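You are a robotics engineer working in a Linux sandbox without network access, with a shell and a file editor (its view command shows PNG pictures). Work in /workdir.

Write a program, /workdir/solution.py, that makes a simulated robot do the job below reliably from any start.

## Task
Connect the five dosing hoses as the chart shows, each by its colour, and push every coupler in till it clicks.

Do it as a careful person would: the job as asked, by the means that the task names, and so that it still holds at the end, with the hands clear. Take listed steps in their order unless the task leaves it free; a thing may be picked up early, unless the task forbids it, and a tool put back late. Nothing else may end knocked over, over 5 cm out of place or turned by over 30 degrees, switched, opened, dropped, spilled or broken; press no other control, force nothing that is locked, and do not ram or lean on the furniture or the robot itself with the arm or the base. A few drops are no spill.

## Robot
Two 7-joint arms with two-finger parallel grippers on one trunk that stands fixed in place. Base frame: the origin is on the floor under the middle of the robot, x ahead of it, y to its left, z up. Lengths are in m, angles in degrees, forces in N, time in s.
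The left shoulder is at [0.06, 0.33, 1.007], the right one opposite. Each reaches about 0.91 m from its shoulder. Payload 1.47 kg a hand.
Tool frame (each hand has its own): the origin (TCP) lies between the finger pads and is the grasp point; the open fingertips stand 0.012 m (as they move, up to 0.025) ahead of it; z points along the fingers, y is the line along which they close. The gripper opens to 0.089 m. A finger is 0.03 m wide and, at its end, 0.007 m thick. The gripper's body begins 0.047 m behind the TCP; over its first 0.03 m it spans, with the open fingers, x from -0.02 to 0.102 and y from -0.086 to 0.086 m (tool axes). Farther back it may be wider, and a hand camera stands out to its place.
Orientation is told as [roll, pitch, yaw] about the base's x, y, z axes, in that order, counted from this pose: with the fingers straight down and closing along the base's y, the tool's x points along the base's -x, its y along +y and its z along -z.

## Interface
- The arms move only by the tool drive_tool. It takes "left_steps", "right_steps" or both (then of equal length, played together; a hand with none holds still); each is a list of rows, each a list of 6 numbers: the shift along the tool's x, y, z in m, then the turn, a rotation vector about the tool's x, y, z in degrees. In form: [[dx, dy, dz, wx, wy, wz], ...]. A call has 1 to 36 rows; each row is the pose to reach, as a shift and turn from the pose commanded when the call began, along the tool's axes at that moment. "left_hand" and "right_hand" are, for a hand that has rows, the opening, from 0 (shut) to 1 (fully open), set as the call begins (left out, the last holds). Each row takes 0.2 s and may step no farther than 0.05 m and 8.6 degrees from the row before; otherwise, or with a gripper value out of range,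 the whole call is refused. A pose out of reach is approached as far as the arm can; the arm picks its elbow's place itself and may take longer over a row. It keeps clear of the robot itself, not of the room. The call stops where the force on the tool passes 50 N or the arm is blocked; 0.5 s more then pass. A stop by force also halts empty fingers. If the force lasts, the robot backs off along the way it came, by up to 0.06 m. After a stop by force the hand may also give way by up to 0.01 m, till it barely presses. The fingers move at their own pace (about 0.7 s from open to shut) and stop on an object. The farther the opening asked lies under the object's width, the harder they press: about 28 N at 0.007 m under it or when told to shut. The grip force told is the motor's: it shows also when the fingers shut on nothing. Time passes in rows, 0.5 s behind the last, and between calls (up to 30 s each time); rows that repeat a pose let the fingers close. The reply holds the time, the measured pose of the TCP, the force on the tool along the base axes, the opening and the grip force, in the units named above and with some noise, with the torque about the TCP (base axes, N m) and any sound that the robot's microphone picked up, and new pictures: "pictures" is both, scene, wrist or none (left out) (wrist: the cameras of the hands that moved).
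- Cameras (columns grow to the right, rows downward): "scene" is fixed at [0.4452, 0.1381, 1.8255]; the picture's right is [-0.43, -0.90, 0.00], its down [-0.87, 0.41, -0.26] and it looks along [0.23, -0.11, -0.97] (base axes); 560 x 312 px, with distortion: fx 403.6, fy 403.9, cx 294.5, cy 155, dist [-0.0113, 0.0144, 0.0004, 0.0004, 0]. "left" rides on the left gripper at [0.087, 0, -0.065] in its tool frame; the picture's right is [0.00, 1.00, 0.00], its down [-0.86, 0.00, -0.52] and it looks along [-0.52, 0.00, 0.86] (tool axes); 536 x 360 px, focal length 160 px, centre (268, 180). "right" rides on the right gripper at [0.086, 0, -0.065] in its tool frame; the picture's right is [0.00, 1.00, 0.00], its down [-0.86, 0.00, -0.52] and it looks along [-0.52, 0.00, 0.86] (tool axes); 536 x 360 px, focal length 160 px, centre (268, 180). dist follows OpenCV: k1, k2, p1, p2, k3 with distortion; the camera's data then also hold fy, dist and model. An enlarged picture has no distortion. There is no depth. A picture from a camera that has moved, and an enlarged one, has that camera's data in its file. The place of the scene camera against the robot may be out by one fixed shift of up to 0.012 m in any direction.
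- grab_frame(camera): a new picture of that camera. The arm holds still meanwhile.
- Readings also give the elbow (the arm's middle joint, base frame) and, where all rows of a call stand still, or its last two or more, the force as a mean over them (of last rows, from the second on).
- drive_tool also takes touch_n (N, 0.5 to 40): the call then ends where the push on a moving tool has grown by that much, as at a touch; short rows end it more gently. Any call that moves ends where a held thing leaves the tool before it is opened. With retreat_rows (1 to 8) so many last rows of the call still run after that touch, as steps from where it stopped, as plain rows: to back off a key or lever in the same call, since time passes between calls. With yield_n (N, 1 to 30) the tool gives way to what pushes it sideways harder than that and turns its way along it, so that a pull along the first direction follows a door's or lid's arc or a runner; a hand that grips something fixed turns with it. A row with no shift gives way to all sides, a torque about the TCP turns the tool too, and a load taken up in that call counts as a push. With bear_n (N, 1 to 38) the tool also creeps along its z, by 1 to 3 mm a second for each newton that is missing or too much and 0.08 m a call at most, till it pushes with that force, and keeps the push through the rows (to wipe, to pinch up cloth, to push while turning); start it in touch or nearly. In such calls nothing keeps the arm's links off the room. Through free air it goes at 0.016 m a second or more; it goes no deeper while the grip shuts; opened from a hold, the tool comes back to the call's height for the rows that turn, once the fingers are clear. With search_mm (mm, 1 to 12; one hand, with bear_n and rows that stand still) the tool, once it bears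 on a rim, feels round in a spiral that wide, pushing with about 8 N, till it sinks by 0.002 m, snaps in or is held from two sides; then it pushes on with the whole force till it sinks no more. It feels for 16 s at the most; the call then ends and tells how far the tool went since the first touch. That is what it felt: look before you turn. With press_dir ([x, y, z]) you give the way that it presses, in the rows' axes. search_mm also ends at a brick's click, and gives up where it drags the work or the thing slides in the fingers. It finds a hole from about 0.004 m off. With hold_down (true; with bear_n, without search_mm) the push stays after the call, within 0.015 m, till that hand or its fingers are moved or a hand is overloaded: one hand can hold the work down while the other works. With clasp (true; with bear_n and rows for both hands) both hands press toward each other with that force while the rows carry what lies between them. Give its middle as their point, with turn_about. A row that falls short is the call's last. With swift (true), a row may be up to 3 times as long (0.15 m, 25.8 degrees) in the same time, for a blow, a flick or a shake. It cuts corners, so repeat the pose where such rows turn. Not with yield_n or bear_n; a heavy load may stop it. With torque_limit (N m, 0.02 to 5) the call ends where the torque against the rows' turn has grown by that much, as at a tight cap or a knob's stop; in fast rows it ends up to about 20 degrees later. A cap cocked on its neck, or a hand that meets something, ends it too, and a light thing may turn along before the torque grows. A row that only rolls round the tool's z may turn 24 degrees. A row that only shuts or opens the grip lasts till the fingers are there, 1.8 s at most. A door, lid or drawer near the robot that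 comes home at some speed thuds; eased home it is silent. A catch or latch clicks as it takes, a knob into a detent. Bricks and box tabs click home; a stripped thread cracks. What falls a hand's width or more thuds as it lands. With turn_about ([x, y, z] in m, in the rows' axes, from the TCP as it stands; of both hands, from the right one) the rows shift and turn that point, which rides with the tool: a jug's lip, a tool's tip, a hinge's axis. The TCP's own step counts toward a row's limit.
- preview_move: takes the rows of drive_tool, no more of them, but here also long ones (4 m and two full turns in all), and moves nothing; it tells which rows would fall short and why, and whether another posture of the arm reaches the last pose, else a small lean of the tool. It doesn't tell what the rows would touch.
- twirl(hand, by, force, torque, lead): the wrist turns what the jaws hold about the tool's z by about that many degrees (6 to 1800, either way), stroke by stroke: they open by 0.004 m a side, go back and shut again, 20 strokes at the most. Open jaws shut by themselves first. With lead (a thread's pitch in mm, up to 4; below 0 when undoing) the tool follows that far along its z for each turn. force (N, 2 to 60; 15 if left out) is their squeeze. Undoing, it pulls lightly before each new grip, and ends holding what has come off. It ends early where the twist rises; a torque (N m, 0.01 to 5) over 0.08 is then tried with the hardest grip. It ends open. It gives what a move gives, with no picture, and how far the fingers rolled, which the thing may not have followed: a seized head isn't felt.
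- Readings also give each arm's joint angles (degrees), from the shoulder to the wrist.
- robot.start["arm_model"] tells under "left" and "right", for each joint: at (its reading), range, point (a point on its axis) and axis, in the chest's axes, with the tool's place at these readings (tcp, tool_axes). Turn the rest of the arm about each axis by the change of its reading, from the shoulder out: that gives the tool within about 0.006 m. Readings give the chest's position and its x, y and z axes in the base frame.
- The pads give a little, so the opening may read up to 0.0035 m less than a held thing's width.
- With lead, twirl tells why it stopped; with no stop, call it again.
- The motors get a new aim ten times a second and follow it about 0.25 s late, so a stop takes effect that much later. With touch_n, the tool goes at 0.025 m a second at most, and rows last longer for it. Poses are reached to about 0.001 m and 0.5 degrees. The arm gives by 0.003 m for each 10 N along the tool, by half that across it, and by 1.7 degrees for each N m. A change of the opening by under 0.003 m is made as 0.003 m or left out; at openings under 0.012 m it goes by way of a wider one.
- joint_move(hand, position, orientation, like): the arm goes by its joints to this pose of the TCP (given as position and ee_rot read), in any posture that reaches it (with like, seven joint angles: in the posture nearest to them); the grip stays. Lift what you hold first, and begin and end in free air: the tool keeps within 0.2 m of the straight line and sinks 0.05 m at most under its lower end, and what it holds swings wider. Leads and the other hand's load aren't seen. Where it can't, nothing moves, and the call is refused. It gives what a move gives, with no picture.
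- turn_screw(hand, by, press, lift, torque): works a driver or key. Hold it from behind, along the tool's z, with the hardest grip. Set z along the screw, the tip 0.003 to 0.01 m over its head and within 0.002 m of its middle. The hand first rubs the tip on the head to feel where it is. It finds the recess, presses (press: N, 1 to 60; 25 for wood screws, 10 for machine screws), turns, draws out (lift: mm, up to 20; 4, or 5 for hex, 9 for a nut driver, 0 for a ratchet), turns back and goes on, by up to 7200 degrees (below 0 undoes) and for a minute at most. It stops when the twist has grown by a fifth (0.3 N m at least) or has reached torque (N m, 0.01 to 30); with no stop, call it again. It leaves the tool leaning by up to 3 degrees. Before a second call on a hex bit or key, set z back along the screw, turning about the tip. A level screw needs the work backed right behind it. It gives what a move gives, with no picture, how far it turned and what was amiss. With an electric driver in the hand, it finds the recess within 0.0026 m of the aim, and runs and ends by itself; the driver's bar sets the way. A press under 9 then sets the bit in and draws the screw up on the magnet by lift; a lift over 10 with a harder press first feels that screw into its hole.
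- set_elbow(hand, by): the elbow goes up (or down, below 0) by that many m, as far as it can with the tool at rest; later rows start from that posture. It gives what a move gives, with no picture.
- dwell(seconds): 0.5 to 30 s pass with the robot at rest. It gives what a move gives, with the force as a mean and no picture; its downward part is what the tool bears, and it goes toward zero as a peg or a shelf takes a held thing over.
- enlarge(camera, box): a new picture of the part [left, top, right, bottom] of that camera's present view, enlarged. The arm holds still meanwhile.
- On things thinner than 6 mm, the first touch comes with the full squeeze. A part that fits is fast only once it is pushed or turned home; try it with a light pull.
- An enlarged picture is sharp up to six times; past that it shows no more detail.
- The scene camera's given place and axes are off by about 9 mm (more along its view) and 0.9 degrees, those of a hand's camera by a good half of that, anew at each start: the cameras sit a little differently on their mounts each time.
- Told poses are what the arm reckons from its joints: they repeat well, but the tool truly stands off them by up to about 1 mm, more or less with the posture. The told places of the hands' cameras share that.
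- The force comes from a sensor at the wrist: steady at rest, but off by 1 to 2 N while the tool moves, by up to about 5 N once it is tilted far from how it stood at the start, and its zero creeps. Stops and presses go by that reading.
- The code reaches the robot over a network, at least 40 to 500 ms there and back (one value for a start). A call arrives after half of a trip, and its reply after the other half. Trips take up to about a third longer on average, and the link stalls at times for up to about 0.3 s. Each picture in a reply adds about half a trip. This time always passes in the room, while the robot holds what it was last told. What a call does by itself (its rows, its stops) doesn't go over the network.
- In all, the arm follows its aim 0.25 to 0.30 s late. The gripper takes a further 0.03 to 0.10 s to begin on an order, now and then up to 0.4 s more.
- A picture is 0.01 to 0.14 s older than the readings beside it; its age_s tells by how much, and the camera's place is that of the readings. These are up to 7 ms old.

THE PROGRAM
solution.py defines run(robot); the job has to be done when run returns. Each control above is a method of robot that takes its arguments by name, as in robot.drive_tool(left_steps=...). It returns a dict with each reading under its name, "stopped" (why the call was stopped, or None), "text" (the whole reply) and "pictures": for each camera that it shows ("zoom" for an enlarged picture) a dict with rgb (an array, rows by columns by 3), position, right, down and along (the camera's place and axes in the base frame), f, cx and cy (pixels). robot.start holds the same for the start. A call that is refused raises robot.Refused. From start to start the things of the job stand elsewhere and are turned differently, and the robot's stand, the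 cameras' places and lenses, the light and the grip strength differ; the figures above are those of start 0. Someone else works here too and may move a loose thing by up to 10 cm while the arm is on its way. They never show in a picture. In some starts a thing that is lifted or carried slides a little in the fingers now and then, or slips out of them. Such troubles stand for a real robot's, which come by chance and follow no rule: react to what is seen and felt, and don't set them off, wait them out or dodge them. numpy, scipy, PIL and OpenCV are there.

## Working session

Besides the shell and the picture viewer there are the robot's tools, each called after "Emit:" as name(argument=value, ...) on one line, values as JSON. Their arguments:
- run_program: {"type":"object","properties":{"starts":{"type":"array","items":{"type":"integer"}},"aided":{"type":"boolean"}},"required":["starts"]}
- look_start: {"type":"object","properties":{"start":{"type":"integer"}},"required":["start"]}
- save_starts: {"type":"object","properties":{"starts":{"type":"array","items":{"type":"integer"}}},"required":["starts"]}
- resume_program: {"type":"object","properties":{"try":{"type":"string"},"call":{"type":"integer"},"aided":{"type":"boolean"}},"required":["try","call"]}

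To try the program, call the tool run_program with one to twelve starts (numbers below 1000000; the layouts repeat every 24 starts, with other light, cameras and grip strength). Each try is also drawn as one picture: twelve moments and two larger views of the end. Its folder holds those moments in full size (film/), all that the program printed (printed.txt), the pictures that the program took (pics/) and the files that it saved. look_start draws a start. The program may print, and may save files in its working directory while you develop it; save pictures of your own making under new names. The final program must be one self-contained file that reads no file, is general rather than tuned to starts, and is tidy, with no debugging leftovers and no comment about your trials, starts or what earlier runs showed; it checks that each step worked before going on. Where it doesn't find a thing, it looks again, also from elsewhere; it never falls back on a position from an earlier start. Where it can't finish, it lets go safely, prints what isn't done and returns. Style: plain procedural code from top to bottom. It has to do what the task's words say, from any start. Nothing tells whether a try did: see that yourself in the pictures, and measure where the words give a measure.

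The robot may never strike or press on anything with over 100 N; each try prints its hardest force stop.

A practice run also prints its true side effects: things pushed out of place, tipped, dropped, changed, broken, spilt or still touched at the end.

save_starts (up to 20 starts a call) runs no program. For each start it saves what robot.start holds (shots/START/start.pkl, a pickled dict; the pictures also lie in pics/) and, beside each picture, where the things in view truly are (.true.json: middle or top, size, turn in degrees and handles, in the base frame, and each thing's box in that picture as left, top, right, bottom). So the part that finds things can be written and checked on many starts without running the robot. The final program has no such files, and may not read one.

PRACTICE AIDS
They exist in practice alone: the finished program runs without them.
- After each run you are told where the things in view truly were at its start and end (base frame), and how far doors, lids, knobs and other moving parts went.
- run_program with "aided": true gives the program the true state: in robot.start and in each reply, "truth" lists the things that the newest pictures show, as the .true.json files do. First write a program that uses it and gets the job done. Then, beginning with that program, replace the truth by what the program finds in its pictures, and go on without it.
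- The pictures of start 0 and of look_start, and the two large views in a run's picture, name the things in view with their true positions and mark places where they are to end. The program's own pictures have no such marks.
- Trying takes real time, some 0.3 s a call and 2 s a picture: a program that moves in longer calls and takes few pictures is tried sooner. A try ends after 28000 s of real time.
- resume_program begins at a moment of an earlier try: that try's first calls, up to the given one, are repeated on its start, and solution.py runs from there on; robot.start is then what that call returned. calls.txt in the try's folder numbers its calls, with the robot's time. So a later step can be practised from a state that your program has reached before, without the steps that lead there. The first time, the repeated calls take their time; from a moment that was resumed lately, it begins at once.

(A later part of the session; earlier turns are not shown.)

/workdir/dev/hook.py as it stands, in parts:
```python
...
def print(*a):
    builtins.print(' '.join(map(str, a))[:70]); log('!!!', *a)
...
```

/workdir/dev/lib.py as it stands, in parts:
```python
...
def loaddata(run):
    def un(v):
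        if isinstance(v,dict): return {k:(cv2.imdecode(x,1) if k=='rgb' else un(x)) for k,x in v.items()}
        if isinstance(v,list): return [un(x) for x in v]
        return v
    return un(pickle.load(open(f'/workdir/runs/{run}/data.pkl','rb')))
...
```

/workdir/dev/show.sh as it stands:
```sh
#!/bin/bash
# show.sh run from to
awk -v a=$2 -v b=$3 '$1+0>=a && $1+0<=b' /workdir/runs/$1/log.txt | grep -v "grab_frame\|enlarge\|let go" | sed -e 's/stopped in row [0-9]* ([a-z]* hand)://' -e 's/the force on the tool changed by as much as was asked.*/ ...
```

Emit:
run_program(starts=[0,2,5,6,7,11], aided=true)

```text
start 0: the program ran to its end; ended at 1021 s after 504 calls; force stops 0; side effects: none; picture: runs/036_start0/film.png
truly, at the start (base frame, m): blue dosing hose middle [0.605, 0.061, 0.744]; blue coupler middle [0.601, 0.324, 0.748], turned -29.0 degrees; blue coupler middle [0.609, -0.202, 0.748], turned -26.0 degrees; green dosing hose middle [0.652, -0.264, 0.744]; green coupler middle [0.662, -0.116, 0.748], turned -31.0 degrees; green coupler middle [0.641, -0.411, 0.748], turned -16.0 degrees; red dosing hose middle [0.587, -0.198, 0.744]; red coupler middle [0.578, 0.015, 0.748], turned 6.0 degrees; red coupler middle [0.596, -0.411, 0.748], turned 2.0 degrees; yellow dosing hose middle [0.644, 0.201, 0.744]; yellow coupler middle [0.627, 0.433, 0.748], turned 17.0 degrees; yellow coupler middle [0.662, -0.031, 0.748], turned 34.0 degrees; purple dosing hose middle [0.571, 0.265, 0.744]; purple coupler middle [0.578, 0.438, 0.748], turned -19.0 degrees; purple coupler middle [0.565, 0.092, 0.748], turned -18.0 degrees; rinse aid jerrycan middle [0.769, 0.259, 0.823], turned -88.0 degrees
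truly, at the end (base frame, m): blue dosing hose middle [0.742, 0.09, 0.98]; blue coupler middle [0.727, 0.257, 0.909], turned -6.0 degrees; blue coupler middle [0.726, -0.034, 0.823], turned 125.0 degrees; green dosing hose middle [0.736, -0.366, 0.891]; green coupler middle [0.73, -0.328, 0.798], turned 29.0 degrees; green coupler middle [0.73, -0.415, 0.823], turned 176.0 degrees; red dosing hose middle [0.734, -0.087, 0.898]; red coupler middle [0.726, 0.054, 0.823], turned 75.0 degrees; red coupler middle [0.73, -0.222, 0.798], turned -175.0 degrees; yellow dosing hose middle [0.745, 0.249, 0.964]; yellow coupler middle [0.757, 0.403, 0.909], turned 5.0 degrees; yellow coupler middle [0.727, 0.126, 0.823], turned 122.0 degrees; purple dosing hose middle [0.731, -0.196, 0.896]; purple coupler middle [0.726, -0.106, 0.823], turned 45.0 degrees; purple coupler middle [0.73, -0.275, 0.798], turned 175.0 degrees; cutlery polisher stop button middle [0.564, 0.62, 0.77], slid to -0.0 (shut 0.0, open 0.004)
truly, parts that move: cutlery polisher stop button slides from 0 (shut) to 4 (open) mm: -0 at the start, -0 to -0 on the way, -0 at the end
yellow hose: test drop
red hose: test drop
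red hose: test drop
All five hoses are connected.

start 2: the program ran to its end; ended at 845 s after 601 calls; force stops 0; side effects: none; picture: runs/036_start2/film.png
truly, at the start (base frame, m): blue dosing hose middle [0.602, -0.014, 0.744]; blue coupler middle [0.602, 0.249, 0.748], turned -30.0 degrees; blue coupler middle [0.601, -0.277, 0.748], turned -27.0 degrees; green dosing hose middle [0.641, -0.312, 0.744]; green coupler middle [0.647, -0.165, 0.748], turned -30.0 degrees; green coupler middle [0.634, -0.46, 0.748], turned -15.0 degrees; red dosing hose middle [0.57, -0.26, 0.744]; red coupler middle [0.572, -0.047, 0.748], turned 3.0 degrees; red coupler middle [0.567, -0.473, 0.748], turned -1.0 degrees; yellow dosing hose middle [0.626, 0.156, 0.744]; yellow coupler middle [0.62, 0.389, 0.748], turned 14.0 degrees; yellow coupler middle [0.632, -0.077, 0.748], turned 31.0 degrees; purple dosing hose middle [0.568, 0.204, 0.744]; purple coupler middle [0.577, 0.376, 0.748], turned -19.0 degrees; purple coupler middle [0.56, 0.031, 0.748], turned -19.0 degrees
truly, at the end (base frame, m): blue dosing hose middle [0.712, 0.089, 0.927]; blue coupler middle [0.784, 0.212, 0.909], turned -35.0 degrees; blue coupler middle [0.726, -0.084, 0.823], turned 38.0 degrees; green dosing hose middle [0.735, -0.414, 0.89]; green coupler middle [0.73, -0.378, 0.798], turned 24.0 degrees; green coupler middle [0.73, -0.465, 0.823], turned 173.0 degrees; red dosing hose middle [0.728, -0.142, 0.898]; red coupler middle [0.726, 0.004, 0.823], turned -20.0 degrees; red coupler middle [0.73, -0.272, 0.798], turned 95.0 degrees; yellow dosing hose middle [0.648, 0.223, 0.944]; yellow coupler middle [0.626, 0.364, 0.91], turned -175.0 degrees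; yellow coupler middle [0.725, 0.077, 0.827], turned -7.0 degrees; purple dosing hose middle [0.73, -0.246, 0.896]; purple coupler middle [0.726, -0.156, 0.823], turned 41.0 degrees; purple coupler middle [0.73, -0.325, 0.798], turned -175.0 degrees; detergent jerrycan middle [0.664, 0.348, 0.823], turned -111.0 degrees
truly, parts that move: cutlery polisher stop button slides from 0 (shut) to 4 (open) mm: -0 at the start, -0 to -0 on the way, -0 at the end; cutlery polisher lid turns from 0 (shut) to 97 (open) degrees: -0 at the start, -0 to -0 on the way, -0 at the end
green hose: test drop
green hose: test drop
yellow hose: test drop
yellow hose: test drop
purple hose: the right arm met something: stopped (right hand): the he
All five hoses are connected.

start 5: the program ran to its end; ended at 759 s after 503 calls; force stops 0; side effects: none; picture: runs/036_start5/film.png
truly, at the start (base frame, m): blue dosing hose middle [0.614, -0.103, 0.744]; blue coupler middle [0.607, 0.16, 0.748], turned -28.0 degrees; blue coupler middle [0.62, -0.366, 0.748], turned -26.0 degrees; green dosing hose middle [0.643, -0.315, 0.744]; green coupler middle [0.647, -0.167, 0.748], turned -29.0 degrees; green coupler middle [0.638, -0.463, 0.748], turned -14.0 degrees; red dosing hose middle [0.578, -0.247, 0.744]; red coupler middle [0.566, -0.034, 0.748], turned 7.0 degrees; red coupler middle [0.59, -0.459, 0.748], turned 3.0 degrees; yellow dosing hose middle [0.625, 0.173, 0.744]; yellow coupler middle [0.617, 0.406, 0.748], turned 15.0 degrees; yellow coupler middle [0.634, -0.06, 0.748], turned 31.0 degrees; purple dosing hose middle [0.567, 0.225, 0.744]; purple coupler middle [0.573, 0.398, 0.748], turned -19.0 degrees; purple coupler middle [0.561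, 0.052, 0.748], turned -18.0 degrees
truly, at the end (base frame, m): blue dosing hose middle [0.739, 0.044, 0.979]; blue coupler middle [0.733, 0.215, 0.909], turned -5.0 degrees; blue coupler middle [0.726, -0.084, 0.823], turned 137.0 degrees; green dosing hose middle [0.734, -0.416, 0.891]; green coupler middle [0.73, -0.378, 0.798], turned 25.0 degrees; green coupler middle [0.73, -0.465, 0.823], turned 171.0 degrees; red dosing hose middle [0.734, -0.138, 0.899]; red coupler middle [0.726, 0.003, 0.823], turned 70.0 degrees; red coupler middle [0.73, -0.272, 0.798], turned -175.0 degrees; yellow dosing hose middle [0.741, 0.19, 0.967]; yellow coupler middle [0.742, 0.339, 0.909], turned 0.0 degrees; yellow coupler middle [0.726, 0.076, 0.823], turned 148.0 degrees; purple dosing hose middle [0.731, -0.246, 0.895]; purple coupler middle [0.726, -0.156, 0.823], turned 42.0 degrees; purple coupler middle [0.73, -0.325, 0.798], turned -180.0 degrees; cutlery polisher stop button middle [0.564, 0.57, 0.77], slid to -0.0 (shut 0.0, open 0.004)
truly, parts that move: cutlery polisher stop button slides from 0 (shut) to 4 (open) mm: -0 at the start, -0 to -0 on the way, -0 at the end
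green hose: test drop
blue hose: test drop
red hose: test drop
red hose: test drop
All five hoses are connected.

start 6: the program ran to its end; ended at 795 s after 515 calls; force stops 0; side effects: none; picture: runs/036_start6/film.png
truly, at the start (base frame, m): blue dosing hose middle [0.6, 0.049, 0.744]; blue coupler middle [0.599, 0.312, 0.748], turned -29.0 degrees; blue coupler middle [0.6, -0.214, 0.748], turned -27.0 degrees; green dosing hose middle [0.662, -0.295, 0.744]; green coupler middle [0.664, -0.147, 0.748], turned -28.0 degrees; green coupler middle [0.658, -0.443, 0.748], turned -13.0 degrees; red dosing hose middle [0.572, -0.2, 0.744]; red coupler middle [0.561, 0.012, 0.748], turned 6.0 degrees; red coupler middle [0.584, -0.413, 0.748], turned 3.0 degrees; yellow dosing hose middle [0.646, 0.23, 0.744]; yellow coupler middle [0.635, 0.463, 0.748], turned 16.0 degrees; yellow coupler middle [0.658, -0.003, 0.748], turned 32.0 degrees; purple dosing hose middle [0.571, 0.276, 0.744]; purple coupler middle [0.584, 0.448, 0.748], turned -21.0 degrees; purple coupler middle [0.559, 0.103, 0.748], turned -20.0 degrees; rinse aid jerrycan middle [0.743, 0.246, 0.823], turned -84.0 degrees
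truly, at the end (base frame, m): blue dosing hose middle [0.726, 0.081, 0.983]; blue coupler middle [0.701, 0.242, 0.909], turned -11.0 degrees; blue coupler middle [0.726, -0.034, 0.823], turned 151.0 degrees; green dosing hose middle [0.734, -0.366, 0.891]; green coupler middle [0.73, -0.328, 0.798], turned 30.0 degrees; green coupler middle [0.73, -0.416, 0.823], turned -167.0 degrees; red dosing hose middle [0.732, -0.091, 0.899]; red coupler middle [0.726, 0.053, 0.823], turned -16.0 degrees; red coupler middle [0.73, -0.222, 0.798], turned 123.0 degrees; yellow dosing hose middle [0.733, 0.246, 0.966]; yellow coupler middle [0.72, 0.397, 0.909], turned 10.0 degrees; yellow coupler middle [0.727, 0.126, 0.823], turned 179.0 degrees; purple dosing hose middle [0.731, -0.196, 0.896]; purple coupler middle [0.726, -0.106, 0.823], turned 42.0 degrees; purple coupler middle [0.73, -0.275, 0.798], turned -171.0 degrees; cutlery polisher stop button middle [0.564, 0.62, 0.77], slid to -0.0 (shut 0.0, open 0.004)
truly, parts that move: cutlery polisher stop button slides from 0 (shut) to 4 (open) mm: -0 at the start, -0 to -0 on the way, -0 at the end
yellow hose: test drop
yellow hose: test drop
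red hose: test drop
All five hoses are connected.

start 7: the program ran to its end; ended at 853 s after 592 calls; force stops 0; side effects: none; picture: runs/036_start7/film.png
truly, at the start (base frame, m): blue dosing hose middle [0.615, 0.029, 0.744]; blue coupler middle [0.604, 0.292, 0.748], turned -27.0 degrees; blue coupler middle [0.624, -0.233, 0.748], turned -25.0 degrees; green dosing hose middle [0.664, -0.241, 0.744]; green coupler middle [0.656, -0.093, 0.748], turned -24.0 degrees; green coupler middle [0.671, -0.389, 0.748], turned -9.0 degrees; red dosing hose middle [0.571, -0.148, 0.744]; red coupler middle [0.566, 0.065, 0.748], turned 5.0 degrees; red coupler middle [0.575, -0.361, 0.748], turned 1.0 degrees; yellow dosing hose middle [0.643, 0.217, 0.744]; yellow coupler middle [0.628, 0.449, 0.748], turned 17.0 degrees; yellow coupler middle [0.658, -0.016, 0.748], turned 33.0 degrees; purple dosing hose middle [0.562, 0.334, 0.744]; purple coupler middle [0.56, 0.507, 0.748], turned -16.0 degrees; purple coupler middle [0.564, 0.161, 0.748], turned -15.0 degrees; rinse aid jerrycan middle [0.734, 0.32, 0.823], turned -91.0 degrees
truly, at the end (base frame, m): blue dosing hose middle [0.72, 0.148, 0.977]; blue coupler middle [0.692, 0.321, 0.909], turned -24.0 degrees; blue coupler middle [0.727, 0.016, 0.823], turned 130.0 degrees; green dosing hose middle [0.734, -0.315, 0.891]; green coupler middle [0.73, -0.278, 0.798], turned 33.0 degrees; green coupler middle [0.73, -0.365, 0.823], turned -155.0 degrees; red dosing hose middle [0.732, -0.04, 0.899]; red coupler middle [0.726, 0.104, 0.823], turned -16.0 degrees; red coupler middle [0.73, -0.172, 0.798], turned 119.0 degrees; yellow dosing hose middle [0.747, 0.305, 0.964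]; yellow coupler middle [0.769, 0.451, 0.909], turned -174.0 degrees; yellow coupler middle [0.726, 0.176, 0.823], turned 54.0 degrees; purple dosing hose middle [0.732, -0.146, 0.896]; purple coupler middle [0.726, -0.056, 0.823], turned 44.0 degrees; purple coupler middle [0.73, -0.225, 0.798], turned -150.0 degrees; cutlery polisher stop button middle [0.564, 0.67, 0.77], slid to -0.0 (shut 0.0, open 0.004)
truly, parts that move: cutlery polisher stop button slides from 0 (shut) to 4 (open) mm: -0 at the start, -0 to -0 on the way, -0 at the end
yellow hose: test drop
yellow hose: no loose yellow coupler was found
yellow hose: test drop
All five hoses are connected.

start 11: the program ran to its end; ended at 1873 s after 1231 calls; force stops 0; side effects: none; picture: runs/036_start11/film.png
truly, at the start (base frame, m): blue dosing hose middle [0.667, 0.033, 0.744]; blue coupler middle [0.691, 0.295, 0.748], turned 18.0 degrees; blue coupler middle [0.67, -0.229, 0.748], turned 39.0 degrees; green dosing hose middle [0.668, -0.293, 0.744]; green coupler middle [0.648, -0.146, 0.748], turned 14.0 degrees; green coupler middle [0.695, -0.439, 0.748], turned 27.0 degrees; red dosing hose middle [0.577, -0.231, 0.744]; red coupler middle [0.574, -0.018, 0.748], turned 4.0 degrees; red coupler middle [0.58, -0.444, 0.748], turned 1.0 degrees; yellow dosing hose middle [0.631, 0.231, 0.744]; yellow coupler middle [0.623, 0.463, 0.748], turned 15.0 degrees; yellow coupler middle [0.639, -0.002, 0.748], turned 32.0 degrees; purple dosing hose middle [0.566, 0.275, 0.744]; purple coupler middle [0.57, 0.448, 0.748], turned -18.0 degrees; purple coupler middle [0.563, 0.102, 0.748], turned -17.0 degrees
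truly, at the end (base frame, m): blue dosing hose middle [0.754, 0.095, 0.978]; blue coupler middle [0.759, 0.266, 0.909], turned -5.0 degrees; blue coupler middle [0.726, -0.034, 0.823], turned 147.0 degrees; green dosing hose middle [0.734, -0.366, 0.891]; green coupler middle [0.73, -0.328, 0.798], turned 30.0 degrees; green coupler middle [0.73, -0.415, 0.823], turned 175.0 degrees; red dosing hose middle [0.733, -0.09, 0.899]; red coupler middle [0.726, 0.053, 0.823], turned 14.0 degrees; red coupler middle [0.73, -0.222, 0.798], turned 95.0 degrees; yellow dosing hose middle [0.742, 0.257, 0.963]; yellow coupler middle [0.753, 0.404, 0.909], turned 4.0 degrees; yellow coupler middle [0.726, 0.126, 0.824], turned 22.0 degrees; purple dosing hose middle [0.731, -0.196, 0.896]; purple coupler middle [0.726, -0.106, 0.823], turned 45.0 degrees; purple coupler middle [0.73, -0.275, 0.798], turned 179.0 degrees; cutlery polisher stop button middle [0.564, 0.62, 0.77], slid to -0.0 (shut 0.0, open 0.004)
truly, parts that move: cutlery polisher stop button slides from 0 (shut) to 4 (open) mm: -0 at the start, -0 to -0 on the way, -0 at the end
blue hose: test drop
yellow hose: test drop
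yellow hose: no loose yellow coupler was found
yellow hose: no loose yellow coupler was found
yellow hose: no loose yellow coupler was found
yellow hose: no place to take the hose by was found
yellow hose: no loose yellow coupler was found
yellow hose: no place to take the hose by was found
yellow hose: no loose yellow coupler was found
purple hose: test drop
yellow hose: no loose yellow coupler was found
yellow hose: no place to take the hose by was found
yellow hose: no loose yellow coupler was found
yellow hose: no loose yellow coupler was found
yellow hose: the coupler did not come up with the fingers
yellow hose: test drop
All five hoses are connected.
```

```bash
cd /workdir && grep '!!!\|=== END\|=== DRAW\|seated' runs/036_start2/log.txt | cut -c1-170
```

```text
  42.1 === END green [] [[0.646, -0.17, 0.751], [0.633, -0.461, 0.748]]
  68.7 !!! TEST DROP ('green', 2, 'stop') [ 0.6795 -0.4062  0.8497]
  83.8 !!! green hose: test drop
  83.8 === END green [] [[0.646, -0.17, 0.751], [0.634, -0.486, 0.748]]
 125.8 === END green [9] [[0.676, -0.277, 0.76], [0.624, -0.497, 0.749]]
 154.6 !!! TEST DROP ('green', 1, 'socket') [ 0.7252 -0.3791  0.825 ]
 171.2 !!! green hose: test drop
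 171.2 === END green [9] [[0.654, -0.297, 0.764], [0.624, -0.497, 0.749]]
 212.2 === END yellow [8, 9] [[0.62, 0.388, 0.748], [0.631, -0.076, 0.751]]
 245.2 !!! TEST DROP ('yellow', 2, 'stop') [0.675  0.2785 0.9462]
 262.0 !!! yellow hose: test drop
 262.0 === END yellow [8, 9] [[0.614, 0.359, 0.748], [0.631, -0.076, 0.751]]
 294.5 !!! TEST DROP ('yellow', 2, 'socket') [0.719  0.3387 0.9342]
 311.7 !!! yellow hose: test drop
 311.7 === END yellow [8, 9] [[0.719, 0.338, 0.748], [0.631, -0.076, 0.751]]
 346.0 === END yellow [8, 9] [[0.719, 0.338, 0.748], [0.624, -0.026, 0.748]]
 388.2 === END yellow [2, 8, 9] [[0.717, 0.409, 0.76], [0.627, -0.026, 0.75]]
 435.9 === END yellow [2, 8, 9] [[0.609, 0.369, 0.753], [0.627, -0.026, 0.75]]
 480.5 === END blue [0, 2, 8, 9] [[0.601, 0.247, 0.75], [0.6, -0.277, 0.748]]
 550.5 === END blue [0, 1, 2, 8, 9] [[0.601, 0.249, 0.748], [0.65, -0.147, 0.76]]
 595.0 === END red [0, 1, 2, 4, 8, 9] [[0.572, -0.051, 0.751], [0.566, -0.471, 0.75]]
 644.1 === END red [0, 1, 2, 3, 4, 8, 9] [[0.571, -0.048, 0.748], [0.63, -0.281, 0.76]]
 690.4 === END purple [0, 1, 2, 3, 4, 6, 8, 9] [[0.577, 0.375, 0.751], [0.56, 0.032, 0.751]]
 731.5 === END purple [0, 1, 2, 3, 4, 6, 7, 8, 9] [[0.679, -0.094, 0.76], [0.559, 0.03, 0.75]]
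 759.9 !!! purple hose: the right arm met something: stopped (right hand): the held thing left the tool; the commanded pose is now the measured one
 759.9 === END purple [0, 1, 2, 3, 4, 6, 7, 8, 9] [[0.673, -0.107, 0.748], [0.559, 0.03, 0.75]]
 806.6   seated 9 True
 806.6   seated 9 True
 806.6   seated 8 True
 806.6   seated 8 True
 806.6   seated 8 True
 806.6   seated 7 False
 810.1   seated 7 True
 810.1   seated 7 True
 810.1   seated 6 True
 810.1   seated 6 True
 810.1   seated 6 True
 810.1   seated 5 False
 813.4   seated 5 True
 813.4   seated 5 True
 813.4   seated 4 False
 816.8   seated 4 True
 816.8   seated 4 True
 816.8   seated 3 True
 816.8   seated 3 True
 816.8   seated 3 True
 816.8   seated 2 False
 825.9   seated 2 True
 825.9   seated 2 True
 825.9   seated 1 False
 829.5   seated 1 False
 834.0   seated 0 False
 838.0   seated 0 False
 845.0 !!! All five hoses are connected.
```

```bash
cd /workdir && grep '!!!\|=== END\|=== DRAW\|seated' runs/036_start11/log.txt | cut -c1-170
```

```text
  51.6 === END green [] [[0.649, -0.15, 0.752], [0.695, -0.435, 0.753]]
  91.3 === END green [] [[0.649, -0.15, 0.752], [0.645, -0.445, 0.749]]
 140.2 === END green [9] [[0.674, -0.23, 0.761], [0.639, -0.445, 0.749]]
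 190.7 === END blue [8, 9] [[0.691, 0.295, 0.749], [0.671, -0.228, 0.751]]
 235.5 === END blue [8, 9] [[0.655, 0.316, 0.749], [0.671, -0.228, 0.751]]
 291.7 === END blue [1, 8, 9] [[0.653, 0.317, 0.749], [0.692, -0.108, 0.761]]
 341.1 === END blue [1, 8, 9] [[0.653, 0.317, 0.749], [0.605, -0.101, 0.755]]
 377.8 !!! TEST DROP ('blue', 1, 'socket') [ 0.7208 -0.0341  0.8509]
 395.5 !!! blue hose: test drop
 395.5 === END blue [1, 8, 9] [[0.653, 0.317, 0.749], [0.721, -0.034, 0.749]]
 449.6 === END blue [1, 8, 9] [[0.653, 0.317, 0.749], [0.605, -0.074, 0.749]]
 502.9 === END yellow [1, 4, 8, 9] [[0.623, 0.461, 0.749], [0.64, -0.001, 0.751]]
 547.6 !!! TEST DROP ('yellow', 2, 'stop') [0.7022 0.3445 0.9459]
 566.0 !!! yellow hose: test drop
 566.0 === END yellow [1, 4, 8, 9] [[0.702, 0.344, 0.749], [0.64, -0.001, 0.751]]
 650.2 === END yellow [1, 2, 4, 8, 9] [[0.689, 0.457, 0.761], [0.629, -0.016, 0.75]]
 705.0 !!! yellow hose: no loose yellow coupler was found
 705.0 === END yellow [1, 2, 4, 8, 9] [[0.689, 0.457, 0.761], [0.629, -0.016, 0.75]]
 705.0 === DRAW yellow 0
 808.0 !!! yellow hose: no loose yellow coupler was found
 808.0 === END yellow [1, 2, 4, 8, 9] [[0.61, 0.438, 0.741], [0.629, -0.016, 0.75]]
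 808.0 === DRAW yellow 0
 907.3 !!! yellow hose: no loose yellow coupler was found
 907.3 === END yellow [1, 2, 4, 8, 9] [[0.61, 0.438, 0.741], [0.629, -0.016, 0.75]]
 907.3 === DRAW yellow 0
 925.1 !!! yellow hose: no place to take the hose by was found
 925.1 === END yellow [1, 2, 4, 8, 9] [[0.61, 0.438, 0.741], [0.629, -0.016, 0.75]]
 973.6 !!! yellow hose: no loose yellow coupler was found
 973.6 === END yellow [1, 2, 4, 8, 9] [[0.61, 0.438, 0.741], [0.629, -0.016, 0.75]]
 973.6 === DRAW yellow 0
 990.0 !!! yellow hose: no place to take the hose by was found
 990.0 === END yellow [1, 2, 4, 8, 9] [[0.61, 0.438, 0.741], [0.629, -0.016, 0.75]]
1041.5 !!! yellow hose: no loose yellow coupler was found
1041.5 === END red [1, 2, 4, 8, 9] [[0.575, -0.02, 0.751], [0.581, -0.437, 0.755]]
1104.5 === END red [1, 2, 3, 4, 8, 9] [[0.575, -0.017, 0.749], [0.642, -0.23, 0.761]]
1160.8 === END purple [1, 2, 3, 4, 6, 8, 9] [[0.569, 0.447, 0.749], [0.563, 0.105, 0.753]]
1230.9 === END purple [1, 2, 3, 4, 6, 7, 8, 9] [[0.681, -0.044, 0.761], [0.562, 0.102, 0.749]]
1270.9 !!! TEST DROP ('purple', 1, 'stop') [ 0.6763 -0.1659  0.8506]
1289.1 !!! purple hose: test drop
1289.1 === END purple [1, 2, 3, 4, 6, 7, 8, 9] [[0.676, -0.166, 0.749], [0.562, 0.102, 0.749]]
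1349.9   seated 9 True
1349.9   seated 9 True
1349.9   seated 8 True
1349.9   seated 8 True
1349.9   seated 8 True
1349.9   seated 7 False
1356.2   seated 7 True
1356.2   seated 7 True
1356.2   seated 6 True
1356.2   seated 6 True
1356.2   seated 6 True
1356.2   seated 5 False
1361.9   seated 5 True
1361.9   seated 5 True
1361.9   seated 4 True
1361.9   seated 4 True
1361.9   seated 4 True
1361.9   seated 3 True
1361.9   seated 3 True
1361.9   seated 3 True
1361.9   seated 2 False
1371.0   seated 2 True
1371.0   seated 2 True
1371.0   seated 1 False
1376.7   seated 1 True
1376.7 === END yellow [1, 2, 3, 4, 5, 6, 7, 8, 9] [[0.61, 0.438, 0.741], [0.629, -0.016, 0.75]]
1427.8 !!! yellow hose: no loose yellow coupler was found
1427.8 === END yellow [1, 2, 3, 4, 5, 6, 7, 8, 9] [[0.61, 0.438, 0.741], [0.629, -0.016, 0.75]]
1427.8 === DRAW yellow 0
1445.7 !!! yellow hose: no place to take the hose by was found
1445.7 === END yellow [1, 2, 3, 4, 5, 6, 7, 8, 9] [[0.61, 0.438, 0.741], [0.629, -0.016, 0.75]]
1497.4 !!! yellow hose: no loose yellow coupler was found
1497.4 === END yellow [1, 2, 3, 4, 5, 6, 7, 8, 9] [[0.61, 0.438, 0.741], [0.629, -0.016, 0.75]]
1497.4 === DRAW yellow 0
1595.6 !!! yellow hose: no loose yellow coupler was found
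1595.6 === END yellow [1, 2, 3, 4, 5, 6, 7, 8, 9] [[0.61, 0.438, 0.741], [0.629, -0.016, 0.75]]
1595.6 === DRAW yellow 0
1696.7 !!! yellow hose: the coupler did not come up with the fingers
1696.7 === END yellow [1, 2, 3, 4, 5, 6, 7, 8, 9] [[0.597, 0.275, 0.749], [0.629, -0.016, 0.75]]
1735.1 !!! TEST DROP ('yellow', 1, 'stop') [0.7018 0.345  0.9455]
1753.4 !!! yellow hose: test drop
1753.4 === END yellow [1, 2, 3, 4, 5, 6, 7, 8, 9] [[0.702, 0.345, 0.749], [0.629, -0.016, 0.75]]
1828.5   seated 9 True
1828.5   seated 9 True
1828.5   seated 8 True
1828.5   seated 8 True
1828.5   seated 8 True
1828.5   seated 7 True
1828.5   seated 7 True
1828.5   seated 7 True
1828.5   seated 6 False
1834.0   seated 6 True
1834.0   seated 6 True
1834.0   seated 5 True
1834.0   seated 5 True
1834.0   seated 5 True
1834.0   seated 4 False
1839.6   seated 4 True
1839.6   seated 4 True
1839.6   seated 3 False
1851.3   seated 3 True
1851.3   seated 3 True
1851.3   seated 2 True
1851.3   seated 2 True
1851.3   seated 2 True
1851.3   seated 1 False
1856.5   seated 1 True
1856.5   seated 0 False
1862.8   seated 0 False
1872.5 !!! All five hoses are connected.
```

```bash
cd /workdir && dev/show.sh 036_start2 346 480
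```

```text
 346.0 put down at [ 0.6243 -0.0255 0.7481]
 346.0 === END yellow [8, 9] [[0.719, 0.338, 0.748], [0.624, -0.026, 0.748]]
 346.0 #238 joint l [0.4538, -0.0952, 0.8474] [ 46 18 1 126 -1 10 1] dq 1 F [0.3, -0.4, 1.0] gap 0.0304 
 349.1 #241 joint l [0.5143, 0.0435, 0.9073] [ 36 5 -4 130 1 23 -1] dq 4 F [0.2, 0.1, 1.6] gap 0.0304 
 351.3 spots yellow 1 [[0.627, -0.023, 0.749]]
 351.3 measure yellow [ 0.6265 -0.0263 0.7495] [-0.04 -1. 0.08] edges 28 match 0.89 err [-1.5 -1.3 0.5] tilt 95/94
 351.3 leans left {3: 0.68, 10: 0.06, 16: 0.27, 22: 0.47, 28: 0.67}
 351.3 leans right {3: 0.73, 10: 0.16, 16: 0.35, 22: 0.56, 28: 0.77}
 351.3 grip left [ 0.627 -0.026 0.75 ] cost 1.44 depth 0.005 lean 10 z [ 0.08 -0.18 -0.98]
 351.3 grip right [ 0.627 -0.026 0.75 ] cost 1.55 depth 0.005 lean 10 z [ 0.08 -0.18 -0.98]
 351.3 #244 drive l {'left_hand': 0.26} [0.5145, 0.0446, 0.9087] [ 36 5 -4 130 0 23 0] F [-0.1, 0.1, 1.1] gap 0.0231 
 355.3 #245 joint l [0.6212, -0.0054, 0.8185] [ 28 39 2 90 8 43 111] dq 0 F [0.0, 0.2, 1.0] gap 0.0231 
 358.3 refit moved [ 1.1 0.2 -1.3] turned 4.0 edges 36 match 0.90 err [-0.4 -1.1 -0.7] tilt 94/94
 358.3 #247 drive l [0.6245, -0.0089, 0.7883] [ 28 42 2 89 9 40 110] F [0.1, -0.1, 0.6] gap 0.0231 
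 359.6 #248 drive l {'touch_n': 3} [0.6267, -0.0134, 0.7688] [ 28 45 2 87 9 39 110] F [-0.1, 0.4, 1.3] gap 0.0231 TOUCH
 362.0 #249 drive l {'left_hand': 0.0} [0.6265, -0.0134, 0.7687] [ 28 45 2 88 9 38 110] F [-0.2, 0.1, 1.1] gap 0.0185 
 363.2 #250 drive l {'touch_n': 20} [0.6269, -0.0139, 0.7983] [ 29 42 1 88 8 41 111] F [0.1, 0.3, 1.0] gap 0.0185 
 365.4 held [-0.0082 0.0002 0.0215] lean 7.0 moved [ 0.7 0.2 -0.8] short 0.0058 edges 28 match 0.73 err [-0.4 -0.7 -0.4] tilt 93/94
 365.4 #252 joint l [0.6134, 0.0627, 0.8438] [ 31 24 -1 124 29 -4 66] dq 0 F [-0.2, -0.5, 1.3] gap 0.0185 
 368.0 #253 joint l [0.6124, 0.1386, 0.865] [ 39 34 -2 129 50 -49 20] dq 0 F [0.3, -0.3, 0.9] gap 0.0185 
 370.1 #254 drive l [0.6548, 0.1403, 0.8575] [ 35 60 -15 118 17 -84 21] F [-0.3, -0.7, 2.0] gap 0.0185 
 372.4 socket 2 [0.7256 0.0751 0.8104] [0. 0. 0.]
 372.4 held [-0.008 0.0002 0.0208] lean 7.6 moved [ 0.2 -0. -0.7] short 0.0055 edges 37 match 0.81 err [-1. -0.1 0.9] tilt 13/12
 372.4 #257 drive l [0.7013, 0.0797, 0.8575] [ 41 58 -16 108 22 -64 8] F [-0.3, -0.3, 1.7] gap 0.0185 
 374.9 #258 drive l {'touch_n': 2.5} [0.7071, 0.079, 0.8468] [ 41 60 -16 106 22 -63 7] F [-0.4, -0.5, 1.5] gap 0.0185 TOUCH
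 377.6 nose [ 0.6 0.4 -1.4] tilt 0.3
 377.6 #259 drive l {'touch_n': 7} [0.7066, 0.0787, 0.8443] [ 41 61 -16 106 23 -64 7] F [-0.3, -0.5, 2.7] gap 0.0185 TOUCH
 379.3 push 7 False [ 0.1 0.1 -3.8] [0.05, 0.24, 0.06]
 379.3 hole [ 0.1 0.1 -3.8]
 379.3 #260 drive l {'touch_n': 25} [0.7067, 0.0787, 0.8342] [ 40 63 -16 104 23 -65 7] F [-3.0, 0.1, 4.8] gap 0.0185 TOUCH
 383.8 push 25 True [ 0.8 0.1 -13.6] [0.01, 0.18, 0.08]
 383.8 #261 drive l {'touch_n': 4.0} [0.7071, 0.0788, 0.8346] [ 40 63 -15 104 23 -64 7] F [-0.9, -0.6, 0.4] gap 0.0185 TOUCH
 385.6 holds 1.7 True
 385.6 #262 drive l {'left_hand': 0.34} [0.7071, 0.0788, 0.8347] [ 40 63 -15 104 23 -64 7] F [-0.3, -0.6, 2.1] gap 0.0299 
 386.8 #263 drive l [0.6679, 0.0855, 0.8451] [ 42 58 -14 114 23 -69 8] F [-0.4, -0.4, 2.0] gap 0.0299 
 388.2 === END yellow [2, 8, 9] [[0.717, 0.409, 0.76], [0.627, -0.026, 0.75]]
 388.2 #264 joint l [0.6579, 0.133, 0.8935] [ 34 30 -11 130 17 -42 6] dq 0 F [0.2, -0.5, 1.8] gap 0.0299 
 389.6 #265 joint l [0.6481, 0.1794, 0.9421] [ 26 12 -9 133 9 -14 7] dq 2 F [-0.1, -0.6, 1.6] gap 0.0299 
 391.0 #266 joint l [0.6296, 0.2746, 1.0401] [ 11 0 -5 114 0 41 0] dq 5 F [0.4, 0.1, 1.1] gap 0.0299 
 393.0 #268 joint l [0.5588, 0.254, 1.0403] [ 12 -13 -3 128 -1 40 1] dq 3 F [0.2, 0.0, 1.2] gap 0.0299 
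 394.3 #270 joint l [0.5471, 0.3389, 0.8601] [ 7 2 -8 146 3 6 -3] dq 7 F [0.4, -0.1, 1.0] gap 0.0299 
 395.9 #273 joint l [0.5474, 0.4097, 0.9903] [ -5 -14 -4 140 1 23 -1] dq 0 F [0.7, 0.3, 1.3] gap 0.0299 
 397.5 #274 joint l [0.6074, 0.4797, 1.0002] [ -8 3 -7 116 0 39 0] dq 7 F [0.5, 0.2, 0.9] gap 0.0299 
 398.8 spots yellow 1 [[0.679, 0.43, 0.755]]
 398.8 #277 joint l [0.5333, 0.4193, 0.9959] [ -6 -16 -4 141 -1 26 1] dq 0 F [0.7, 0.3, 1.3] gap 0.0299 
 400.7 #278 joint l [0.508, 0.3601, 0.8946] [ -3 -10 -1 152 -1 12 1] dq 0 F [0.4, 0.2, 1.1] gap 0.0299 
 401.8 #281 joint l [0.5151, 0.4295, 1.0023] [-11 -20 -1 144 -1 27 1] dq 0 F [0.6, 0.1, 1.3] gap 0.0299 
 403.9 #282 joint l [0.5694, 0.4988, 1.0136] [-14 -4 -4 121 0 41 0] dq 4 F [0.1, 0.4, 1.5] gap 0.0299 
 405.2 spots yellow 1 [[0.678, 0.429, 0.755]]
 405.2 measure yellow [0.6782 0.4322 0.7514] [-0.17 0.94 -0.3 ] edges 32 match 0.83 err [-0.8 -0.8 -0.6] tilt 72/72
 405.2 leans left {8: 0.23, 10: 0.17, 16: 0.03, 22: 0.23, 28: 0.43}
 405.2 grip left [0.678 0.432 0.751] cost 3.29 depth 0.001 lean 22 z [ 0.62 0.28 -0.74]
 405.2 grip left [0.678 0.432 0.751] cost 5.31 depth -0.002 lean 20 z [ 0.68 0.27 -0.68]
 405.2 grip right [0.678 0.432 0.751] cost inf depth -0.002 lean 30 z [ 0.64 0.45 -0.62]
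 405.2 #285 drive l {'left_hand': 0.26} [0.5688, 0.4991, 1.0143] [-14 -4 -4 121 0 40 0] F [0.5, 0.3, 1.0] gap 0.0229 
 411.2 #286 joint l [0.5561, 0.4516, 0.9948] [ -4 -13 -9 146 12 3 -43] dq 3 F [0.3, 0.4, 1.3] gap 0.0229 
 412.9 #287 joint l [0.5498, 0.4276, 0.9842] [ 3 -12 -8 154 21 -15 -66] dq 0 F [0.6, 0.3, 1.3] gap 0.0229 
 414.3 #288 joint l [0.547, 0.4151, 0.9794] [ 4 -10 -6 157 25 -24 -77] dq 2 F [0.2, 0.5, 1.8] gap 0.0229 
 415.3 #289 joint l [0.628, 0.4028, 0.8064] [ 11 31 -8 135 31 -32 -90] dq 0 F [0.7, 0.2, 1.5] gap 0.0229 
 416.9 refit moved [-0.1 0.4 0.3] turned 1.1 edges 37 match 0.87 err [-0.9 -0.4 -0.3] tilt 72/72
 416.9 #291 drive l [0.646, 0.4107, 0.7876] [ 8 36 -7 130 28 -33 -88] F [0.8, 0.0, 1.5] gap 0.0229 
 418.2 #292 drive l {'touch_n': 3} [0.6616, 0.4175, 0.7713] [ 7 40 -7 126 26 -33 -87] F [0.7, 0.2, 1.3] gap 0.0229 
 420.6 #293 drive l {'left_hand': 0.0} [0.6616, 0.4175, 0.7713] [ 7 40 -7 126 26 -33 -87] F [0.8, 0.1, 1.4] gap 0.0172 
 421.8 #294 drive l {'touch_n': 20} [0.6617, 0.4173, 0.8016] [ 9 35 -9 128 28 -29 -89] F [0.7, 0.6, 0.8] gap 0.0172 
 424.0 held [-0.0076 -0.0001 0.0284] lean 19.8 moved [ 0.4 -0.1 -0.3] short 0.0072 edges 31 match 0.68 err [-0.1 -1.2 -0.2] tilt 74/74
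 424.0 putting down NoneType: None
 424.0 #296 drive l [0.6335, 0.4176, 0.8159] [ 9 30 -9 134 27 -31 -89] F [0.7, 0.5, 1.1] gap 0.0172 
 426.7 #297 joint l [0.5922, 0.3887, 0.8737] [ 0 8 -5 137 11 7 -82] dq 0 F [0.2, 0.1, 1.0] gap 0.0172 
 428.5 #298 joint l [0.6109, 0.3593, 0.8114] [ -2 27 0 108 -5 45 -78] dq 0 F [0.2, 0.1, 0.5] gap 0.0172 
 430.0 #299 drive l {'touch_n': 3} [0.6111, 0.3601, 0.7786] [ -2 30 0 109 -5 41 -77] F [0.4, 0.7, 0.9] gap 0.0172 TOUCH
 433.4 #300 drive l {'left_hand': 0.34} [0.6113, 0.36, 0.7786] [ -2 30 0 109 -5 41 -77] F [0.6, 0.6, 1.0] gap 0.0299 
 434.6 #301 drive l [0.611, 0.3576, 0.8242] [ -2 25 0 108 -5 47 -77] F [0.4, 0.3, 1.1] gap 0.0299 
 435.9 put down at [0.6093 0.369 0.7534]
 435.9 === END yellow [2, 8, 9] [[0.609, 0.369, 0.753], [0.627, -0.026, 0.75]]
 435.9 #302 joint l [0.6288, 0.2735, 1.0404] [ 10 0 -4 114 0 41 0] dq 3 F [0.3, -0.2, 1.3] gap 0.0299 
 438.3 #304 joint l [0.5593, 0.2539, 1.04] [ 11 -12 -2 127 -1 40 1] dq 2 F [0.2, 0.4, 1.8] gap 0.0299 
 439.5 #306 joint l [0.4387, 0.2995, 0.9128] [ 5 -28 0 164 -1 19 0] dq 0 F [0.7, 0.4, 1.7] gap 0.0299 
 441.2 #309 joint l [0.4989, 0.4397, 1.0132] [-13 -20 -1 137 0 41 0] dq 0 F [0.5, 0.3, 1.0] gap 0.0299 
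 443.0 spots yellow 1 [[0.603, 0.384, 0.752]]
 443.0 measure yellow [0.6006 0.3866 0.7501] [-0.73 0.63 -0.28] edges 30 match 0.89 err [-0.4 -0.4 -0.9] tilt 74/73
 443.0 leans left {8: 0.23, 10: 0.17, 16: 0.03, 22: 0.23, 28: 0.43}
 443.0 grip left [0.601 0.387 0.75 ] cost 0.90 depth 0.007 lean 10 z [ 0.19 0.06 -0.98]
 443.0 #312 drive l {'left_hand': 0.26} [0.499, 0.4391, 1.0134] [-13 -20 -1 137 0 41 0] F [0.4, 0.2, 1.2] gap 0.0229 
 446.0 #313 joint l [0.5108, 0.4081, 0.9878] [ -8 -18 -2 141 -3 34 -19] dq 0 F [0.8, 0.1, 1.5] gap 0.0229 
 447.2 #314 joint l [0.5403, 0.3923, 0.9267] [ -5 -5 -2 136 -4 30 -29] dq 0 F [0.2, 0.4, 1.2] gap 0.0229 
 448.3 #315 joint l [0.5432, 0.3849, 0.9208] [ -4 -5 -2 137 -5 29 -34] dq 0 F [0.4, 0.4, 1.1] gap 0.0229 
 449.2 #316 joint l [0.5944, 0.3764, 0.8188] [ -4 18 -1 123 -5 27 -39] dq 0 F [0.5, 0.3, 1.2] gap 0.0229 
 450.6 refit moved [-0.3 0.3 0.1] turned 0.2 edges 40 match 0.85 err [-0.7 -0. -0.8] tilt 74/73
 450.6 #318 drive l [0.5991, 0.3794, 0.7925] [ -4 22 -1 123 -6 23 -38] F [0.4, 0.2, 1.2] gap 0.0229 
 451.9 #319 drive l {'touch_n': 3} [0.6028, 0.3805, 0.7692] [ -4 26 -1 122 -6 21 -38] F [0.5, 0.5, 1.2] gap 0.0229 TOUCH
 454.6 #320 drive l {'left_hand': 0.0} [0.6028, 0.3804, 0.7692] [ -3 26 -2 122 -6 21 -37] F [0.5, 0.4, 1.0] gap 0.0179 
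 455.8 #321 drive l {'touch_n': 20} [0.6039, 0.38, 0.7994] [ -4 22 -1 122 -6 25 -38] F [0.3, 0.3, 1.2] gap 0.0179 
 458.0 held [-0.0085 0.001 0.0186] lean 11.7 moved [-0.4 1. 0.1] short 0.0054 edges 34 match 0.63 err [-0.7 -0.2 -0.9] tilt 72/73
 458.0 #323 joint_move REFUSED it found no way there; nothing moved
 458.0 #324 joint l [0.5972, 0.3294, 0.8812] [ 0 7 0 140 -1 0 -26] dq 0 F [-0.1, 0.0, 0.8] gap 0.0164 
 460.1 #325 joint l [0.5897, 0.2787, 0.9627] [ -2 -1 8 151 2 -25 -12] dq 8 F [0.3, -0.3, 1.3] gap 0.0164 
 461.4 #326 drive l [0.6584, 0.2795, 0.9575] [ 1 28 9 137 11 -64 -8] F [-0.1, -0.2, 1.6] gap 0.0164 
 463.3 socket 0 [0.7241 0.3387 0.8962] [0. 0.2 0.1]
 463.3 held [-0.0076 0.0007 0.0165] lean 11.3 moved [ 0.9 -0.3 -2.1] short 0.0041 edges 27 match 0.60 err [-1. -1.1 0.7] tilt 1/1
 463.3 #329 drive l [0.704, 0.3402, 0.9456] [ -7 34 6 128 -1 -61 -3] F [0.1, -0.1, 1.7] gap 0.0164 
 465.8 #330 drive l [0.7054, 0.3384, 0.9431] [ -6 35 6 128 -1 -61 -3] F [0.1, -0.1, 1.6] gap 0.0164 
 466.8 #331 drive l {'touch_n': 2.5} [0.7097, 0.3392, 0.9315] [ -6 37 6 126 -1 -62 -3] F [-0.2, -0.3, 2.4] gap 0.0164 TOUCH
 469.6 nose [ 0.5 -0.3 -2.3] tilt 0.2
 469.6 #332 drive l {'touch_n': 7} [0.7094, 0.3394, 0.9257] [ -6 38 6 126 -1 -63 -3] F [0.5, -0.5, 2.6] gap 0.0164 TOUCH
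 472.0 push 7 False [ 0.3 0. -8. ] [0.04, 0.24, 0.07]
 472.0 hole [ 0.3 0. -8. ]
 472.0 #333 drive l {'touch_n': 25} [0.709, 0.3391, 0.9194] [ -6 41 6 125 -1 -65 -4] F [-3.0, -0.3, 4.2] gap 0.0161 TOUCH
 476.2 push 25 True [ 0.8 -0.1 -14. ] [0.03, 0.28, 0.05]
 476.2 #334 drive l {'touch_n': 4.0} [0.7092, 0.3391, 0.9195] [ -6 40 6 125 -1 -65 -4] F [-0.7, -0.4, 0.1] gap 0.0161 TOUCH
 477.9 holds 1.6 True
 477.9 #335 drive l {'left_hand': 0.34} [0.7092, 0.3391, 0.9196] [ -6 40 6 125 -1 -65 -4] F [-0.2, -0.4, 2.1] gap 0.0299 
 479.1 #336 drive l [0.6702, 0.3389, 0.9314] [ -6 35 6 134 -1 -69 -3] F [-0.1, -0.3, 1.8] gap 0.0299 
```

```bash
cd /workdir && cat > dev/t74.py <<'E'
exec(open('/workdir/dev/lib.py').read())
D=loaddata(sys.argv[1])
for d in D:
    T=d['truth'] or []
    print(round(d['clock']),d['kind'],[(np.round(t['centre'],4).tolist(),t.get('tilt')) for t in T if t['name']==sys.argv[2]+' coupler'],[np.round(t['centre'],3).tolist() for t in T if 'jerry' in t['name']])
E
python3 dev/t74.py 036_start2 yellow | tail -60
```

```text
49 look [([0.62, 0.389, 0.748], 90), ([0.632, -0.077, 0.748], 90)] []
62 held [([0.62, 0.389, 0.748], 90), ([0.632, -0.077, 0.748], 90)] []
88 look [([0.62, 0.389, 0.748], 90), ([0.632, -0.077, 0.748], 90)] []
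100 held [([0.62, 0.389, 0.748], 90), ([0.632, -0.077, 0.748], 90)] []
107 held [([0.62, 0.389, 0.748], 90), ([0.632, -0.077, 0.748], 90)] []
132 look [([0.62, 0.389, 0.748], 90), ([0.632, -0.077, 0.748], 90)] []
147 held [([0.62, 0.389, 0.748], 90), ([0.632, -0.077, 0.748], 90)] []
152 held [([0.62, 0.389, 0.748], 90), ([0.632, -0.077, 0.748], 90)] []
176 look [([0.62, 0.389, 0.748], 90), ([0.632, -0.077, 0.748], 90)] []
190 held [([0.62, 0.389, 0.748], 90), ([0.632, -0.077, 0.748], 90)] []
195 held [([0.62, 0.389, 0.748], 90), ([0.632, -0.077, 0.748], 90)] []
224 look [([0.62, 0.389, 0.748], 90), ([0.632, -0.077, 0.748], 90)] []
238 held [([0.62, 0.389, 0.778], 90), ([0.632, -0.075, 0.748], 90)] [[0.767, 0.343, 0.823]]
270 look [([0.617, 0.368, 0.748], 88), ([0.635, -0.095, 0.748], 90)] []
283 held [([0.616, 0.369, 0.779], 88), ([0.635, -0.094, 0.748], 90)] [[0.767, 0.343, 0.823]]
292 held [([0.674, 0.28, 0.946], 11), ([0.627, -0.038, 0.758], 53)] [[0.767, 0.343, 0.823]]
318 look [([0.701, 0.445, 0.75], 98), ([0.609, -0.004, 0.749], 92)] [[0.826, 0.21, 0.823]]
322 look [([0.701, 0.445, 0.75], 98), ([0.609, -0.004, 0.749], 92)] [[0.826, 0.21, 0.823]]
336 held [([0.701, 0.446, 0.75], 100), ([0.608, -0.004, 0.777], 92)] [[0.826, 0.21, 0.823]]
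351 look [([0.695, 0.434, 0.75], 97), ([0.628, -0.025, 0.749], 94)] [[0.826, 0.21, 0.823]]
365 held [([0.695, 0.432, 0.75], 98), ([0.629, -0.025, 0.779], 94)] [[0.826, 0.21, 0.823]]
372 held [([0.688, 0.45, 0.756], 41), ([0.676, 0.135, 0.849], 12)] [[0.826, 0.21, 0.823]]
399 look [([0.679, 0.433, 0.752], 72), ([0.726, 0.076, 0.823], 1)] [[0.767, 0.343, 0.823]]
405 look [([0.679, 0.433, 0.752], 72), ([0.726, 0.076, 0.823], 1)] []
424 held [([0.678, 0.433, 0.782], 74), ([0.726, 0.076, 0.823], 1)] [[0.767, 0.343, 0.823]]
443 look [([0.601, 0.387, 0.751], 73), ([0.726, 0.076, 0.823], 1)] []
458 held [([0.601, 0.386, 0.781], 73), ([0.726, 0.076, 0.823], 1)] [[0.767, 0.343, 0.823]]
463 held [([0.674, 0.28, 0.946], 1), ([0.726, 0.076, 0.823], 1)] [[0.767, 0.343, 0.823]]
490 look [([0.725, 0.34, 0.909], 0), ([0.726, 0.076, 0.823], 1)] [[0.767, 0.343, 0.823]]
503 held [([0.725, 0.34, 0.909], 0), ([0.726, 0.076, 0.823], 1)] [[0.767, 0.343, 0.823]]
509 held [([0.725, 0.34, 0.909], 0), ([0.726, 0.076, 0.823], 1)] [[0.826, 0.21, 0.823]]
559 look [([0.632, 0.367, 0.91], 1), ([0.726, 0.077, 0.824], 2)] []
572 held [([0.632, 0.367, 0.91], 1), ([0.726, 0.077, 0.824], 2)] []
578 held [([0.632, 0.367, 0.91], 2), ([0.726, 0.077, 0.824], 2)] [[0.826, 0.21, 0.823]]
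605 look [([0.632, 0.367, 0.91], 2), ([0.726, 0.077, 0.824], 2)] [[0.67, 0.351, 0.823]]
619 held [([0.632, 0.367, 0.91], 2), ([0.726, 0.077, 0.824], 2)] [[0.826, 0.21, 0.823]]
625 held [([0.632, 0.367, 0.91], 2), ([0.726, 0.077, 0.824], 2)] [[0.826, 0.21, 0.823]]
654 look [([0.632, 0.367, 0.91], 2), ([0.726, 0.077, 0.824], 2)] []
668 held [([0.632, 0.367, 0.91], 2), ([0.726, 0.077, 0.824], 2)] []
673 held [([0.632, 0.367, 0.91], 2), ([0.726, 0.077, 0.824], 2)] []
696 look [([0.632, 0.367, 0.91], 2), ([0.726, 0.077, 0.824], 2)] []
708 held [([0.632, 0.367, 0.91], 2), ([0.726, 0.077, 0.824], 2)] [[0.826, 0.21, 0.823]]
715 held [([0.632, 0.367, 0.91], 2), ([0.726, 0.077, 0.824], 2)] []
736 look [([0.632, 0.367, 0.91], 2), ([0.726, 0.077, 0.824], 2)] []
752 held [([0.632, 0.367, 0.91], 2), ([0.726, 0.077, 0.824], 2)] []
764 look [([0.632, 0.367, 0.91], 2), ([0.726, 0.077, 0.824], 2)] []
778 held [([0.632, 0.367, 0.91], 2), ([0.726, 0.077, 0.824], 2)] []
783 held [([0.632, 0.367, 0.91], 2), ([0.726, 0.077, 0.824], 2)] []
807 look [([0.632, 0.367, 0.91], 2), ([0.726, 0.077, 0.824], 2)] []
810 look [([0.632, 0.367, 0.91], 2), ([0.726, 0.077, 0.824], 2)] []
813 look [([0.632, 0.367, 0.91], 2), ([0.726, 0.077, 0.824], 2)] []
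817 look [([0.632, 0.367, 0.91], 2), ([0.726, 0.077, 0.824], 2)] []
826 look [([0.632, 0.367, 0.91], 2), ([0.726, 0.077, 0.824], 2)] [[0.67, 0.351, 0.823]]
830 look [([0.632, 0.367, 0.91], 2), ([0.726, 0.077, 0.824], 2)] [[0.67, 0.351, 0.823]]
834 look [([0.632, 0.367, 0.91], 2), ([0.726, 0.077, 0.824], 2)] [[0.67, 0.351, 0.823]]
838 look [([0.623, 0.365, 0.91], 7), ([0.723, 0.08, 0.825], 14)] [[0.665, 0.348, 0.823]]
842 look [([0.626, 0.364, 0.91], 1), ([0.725, 0.077, 0.827], 2)] [[0.664, 0.348, 0.823]]
```

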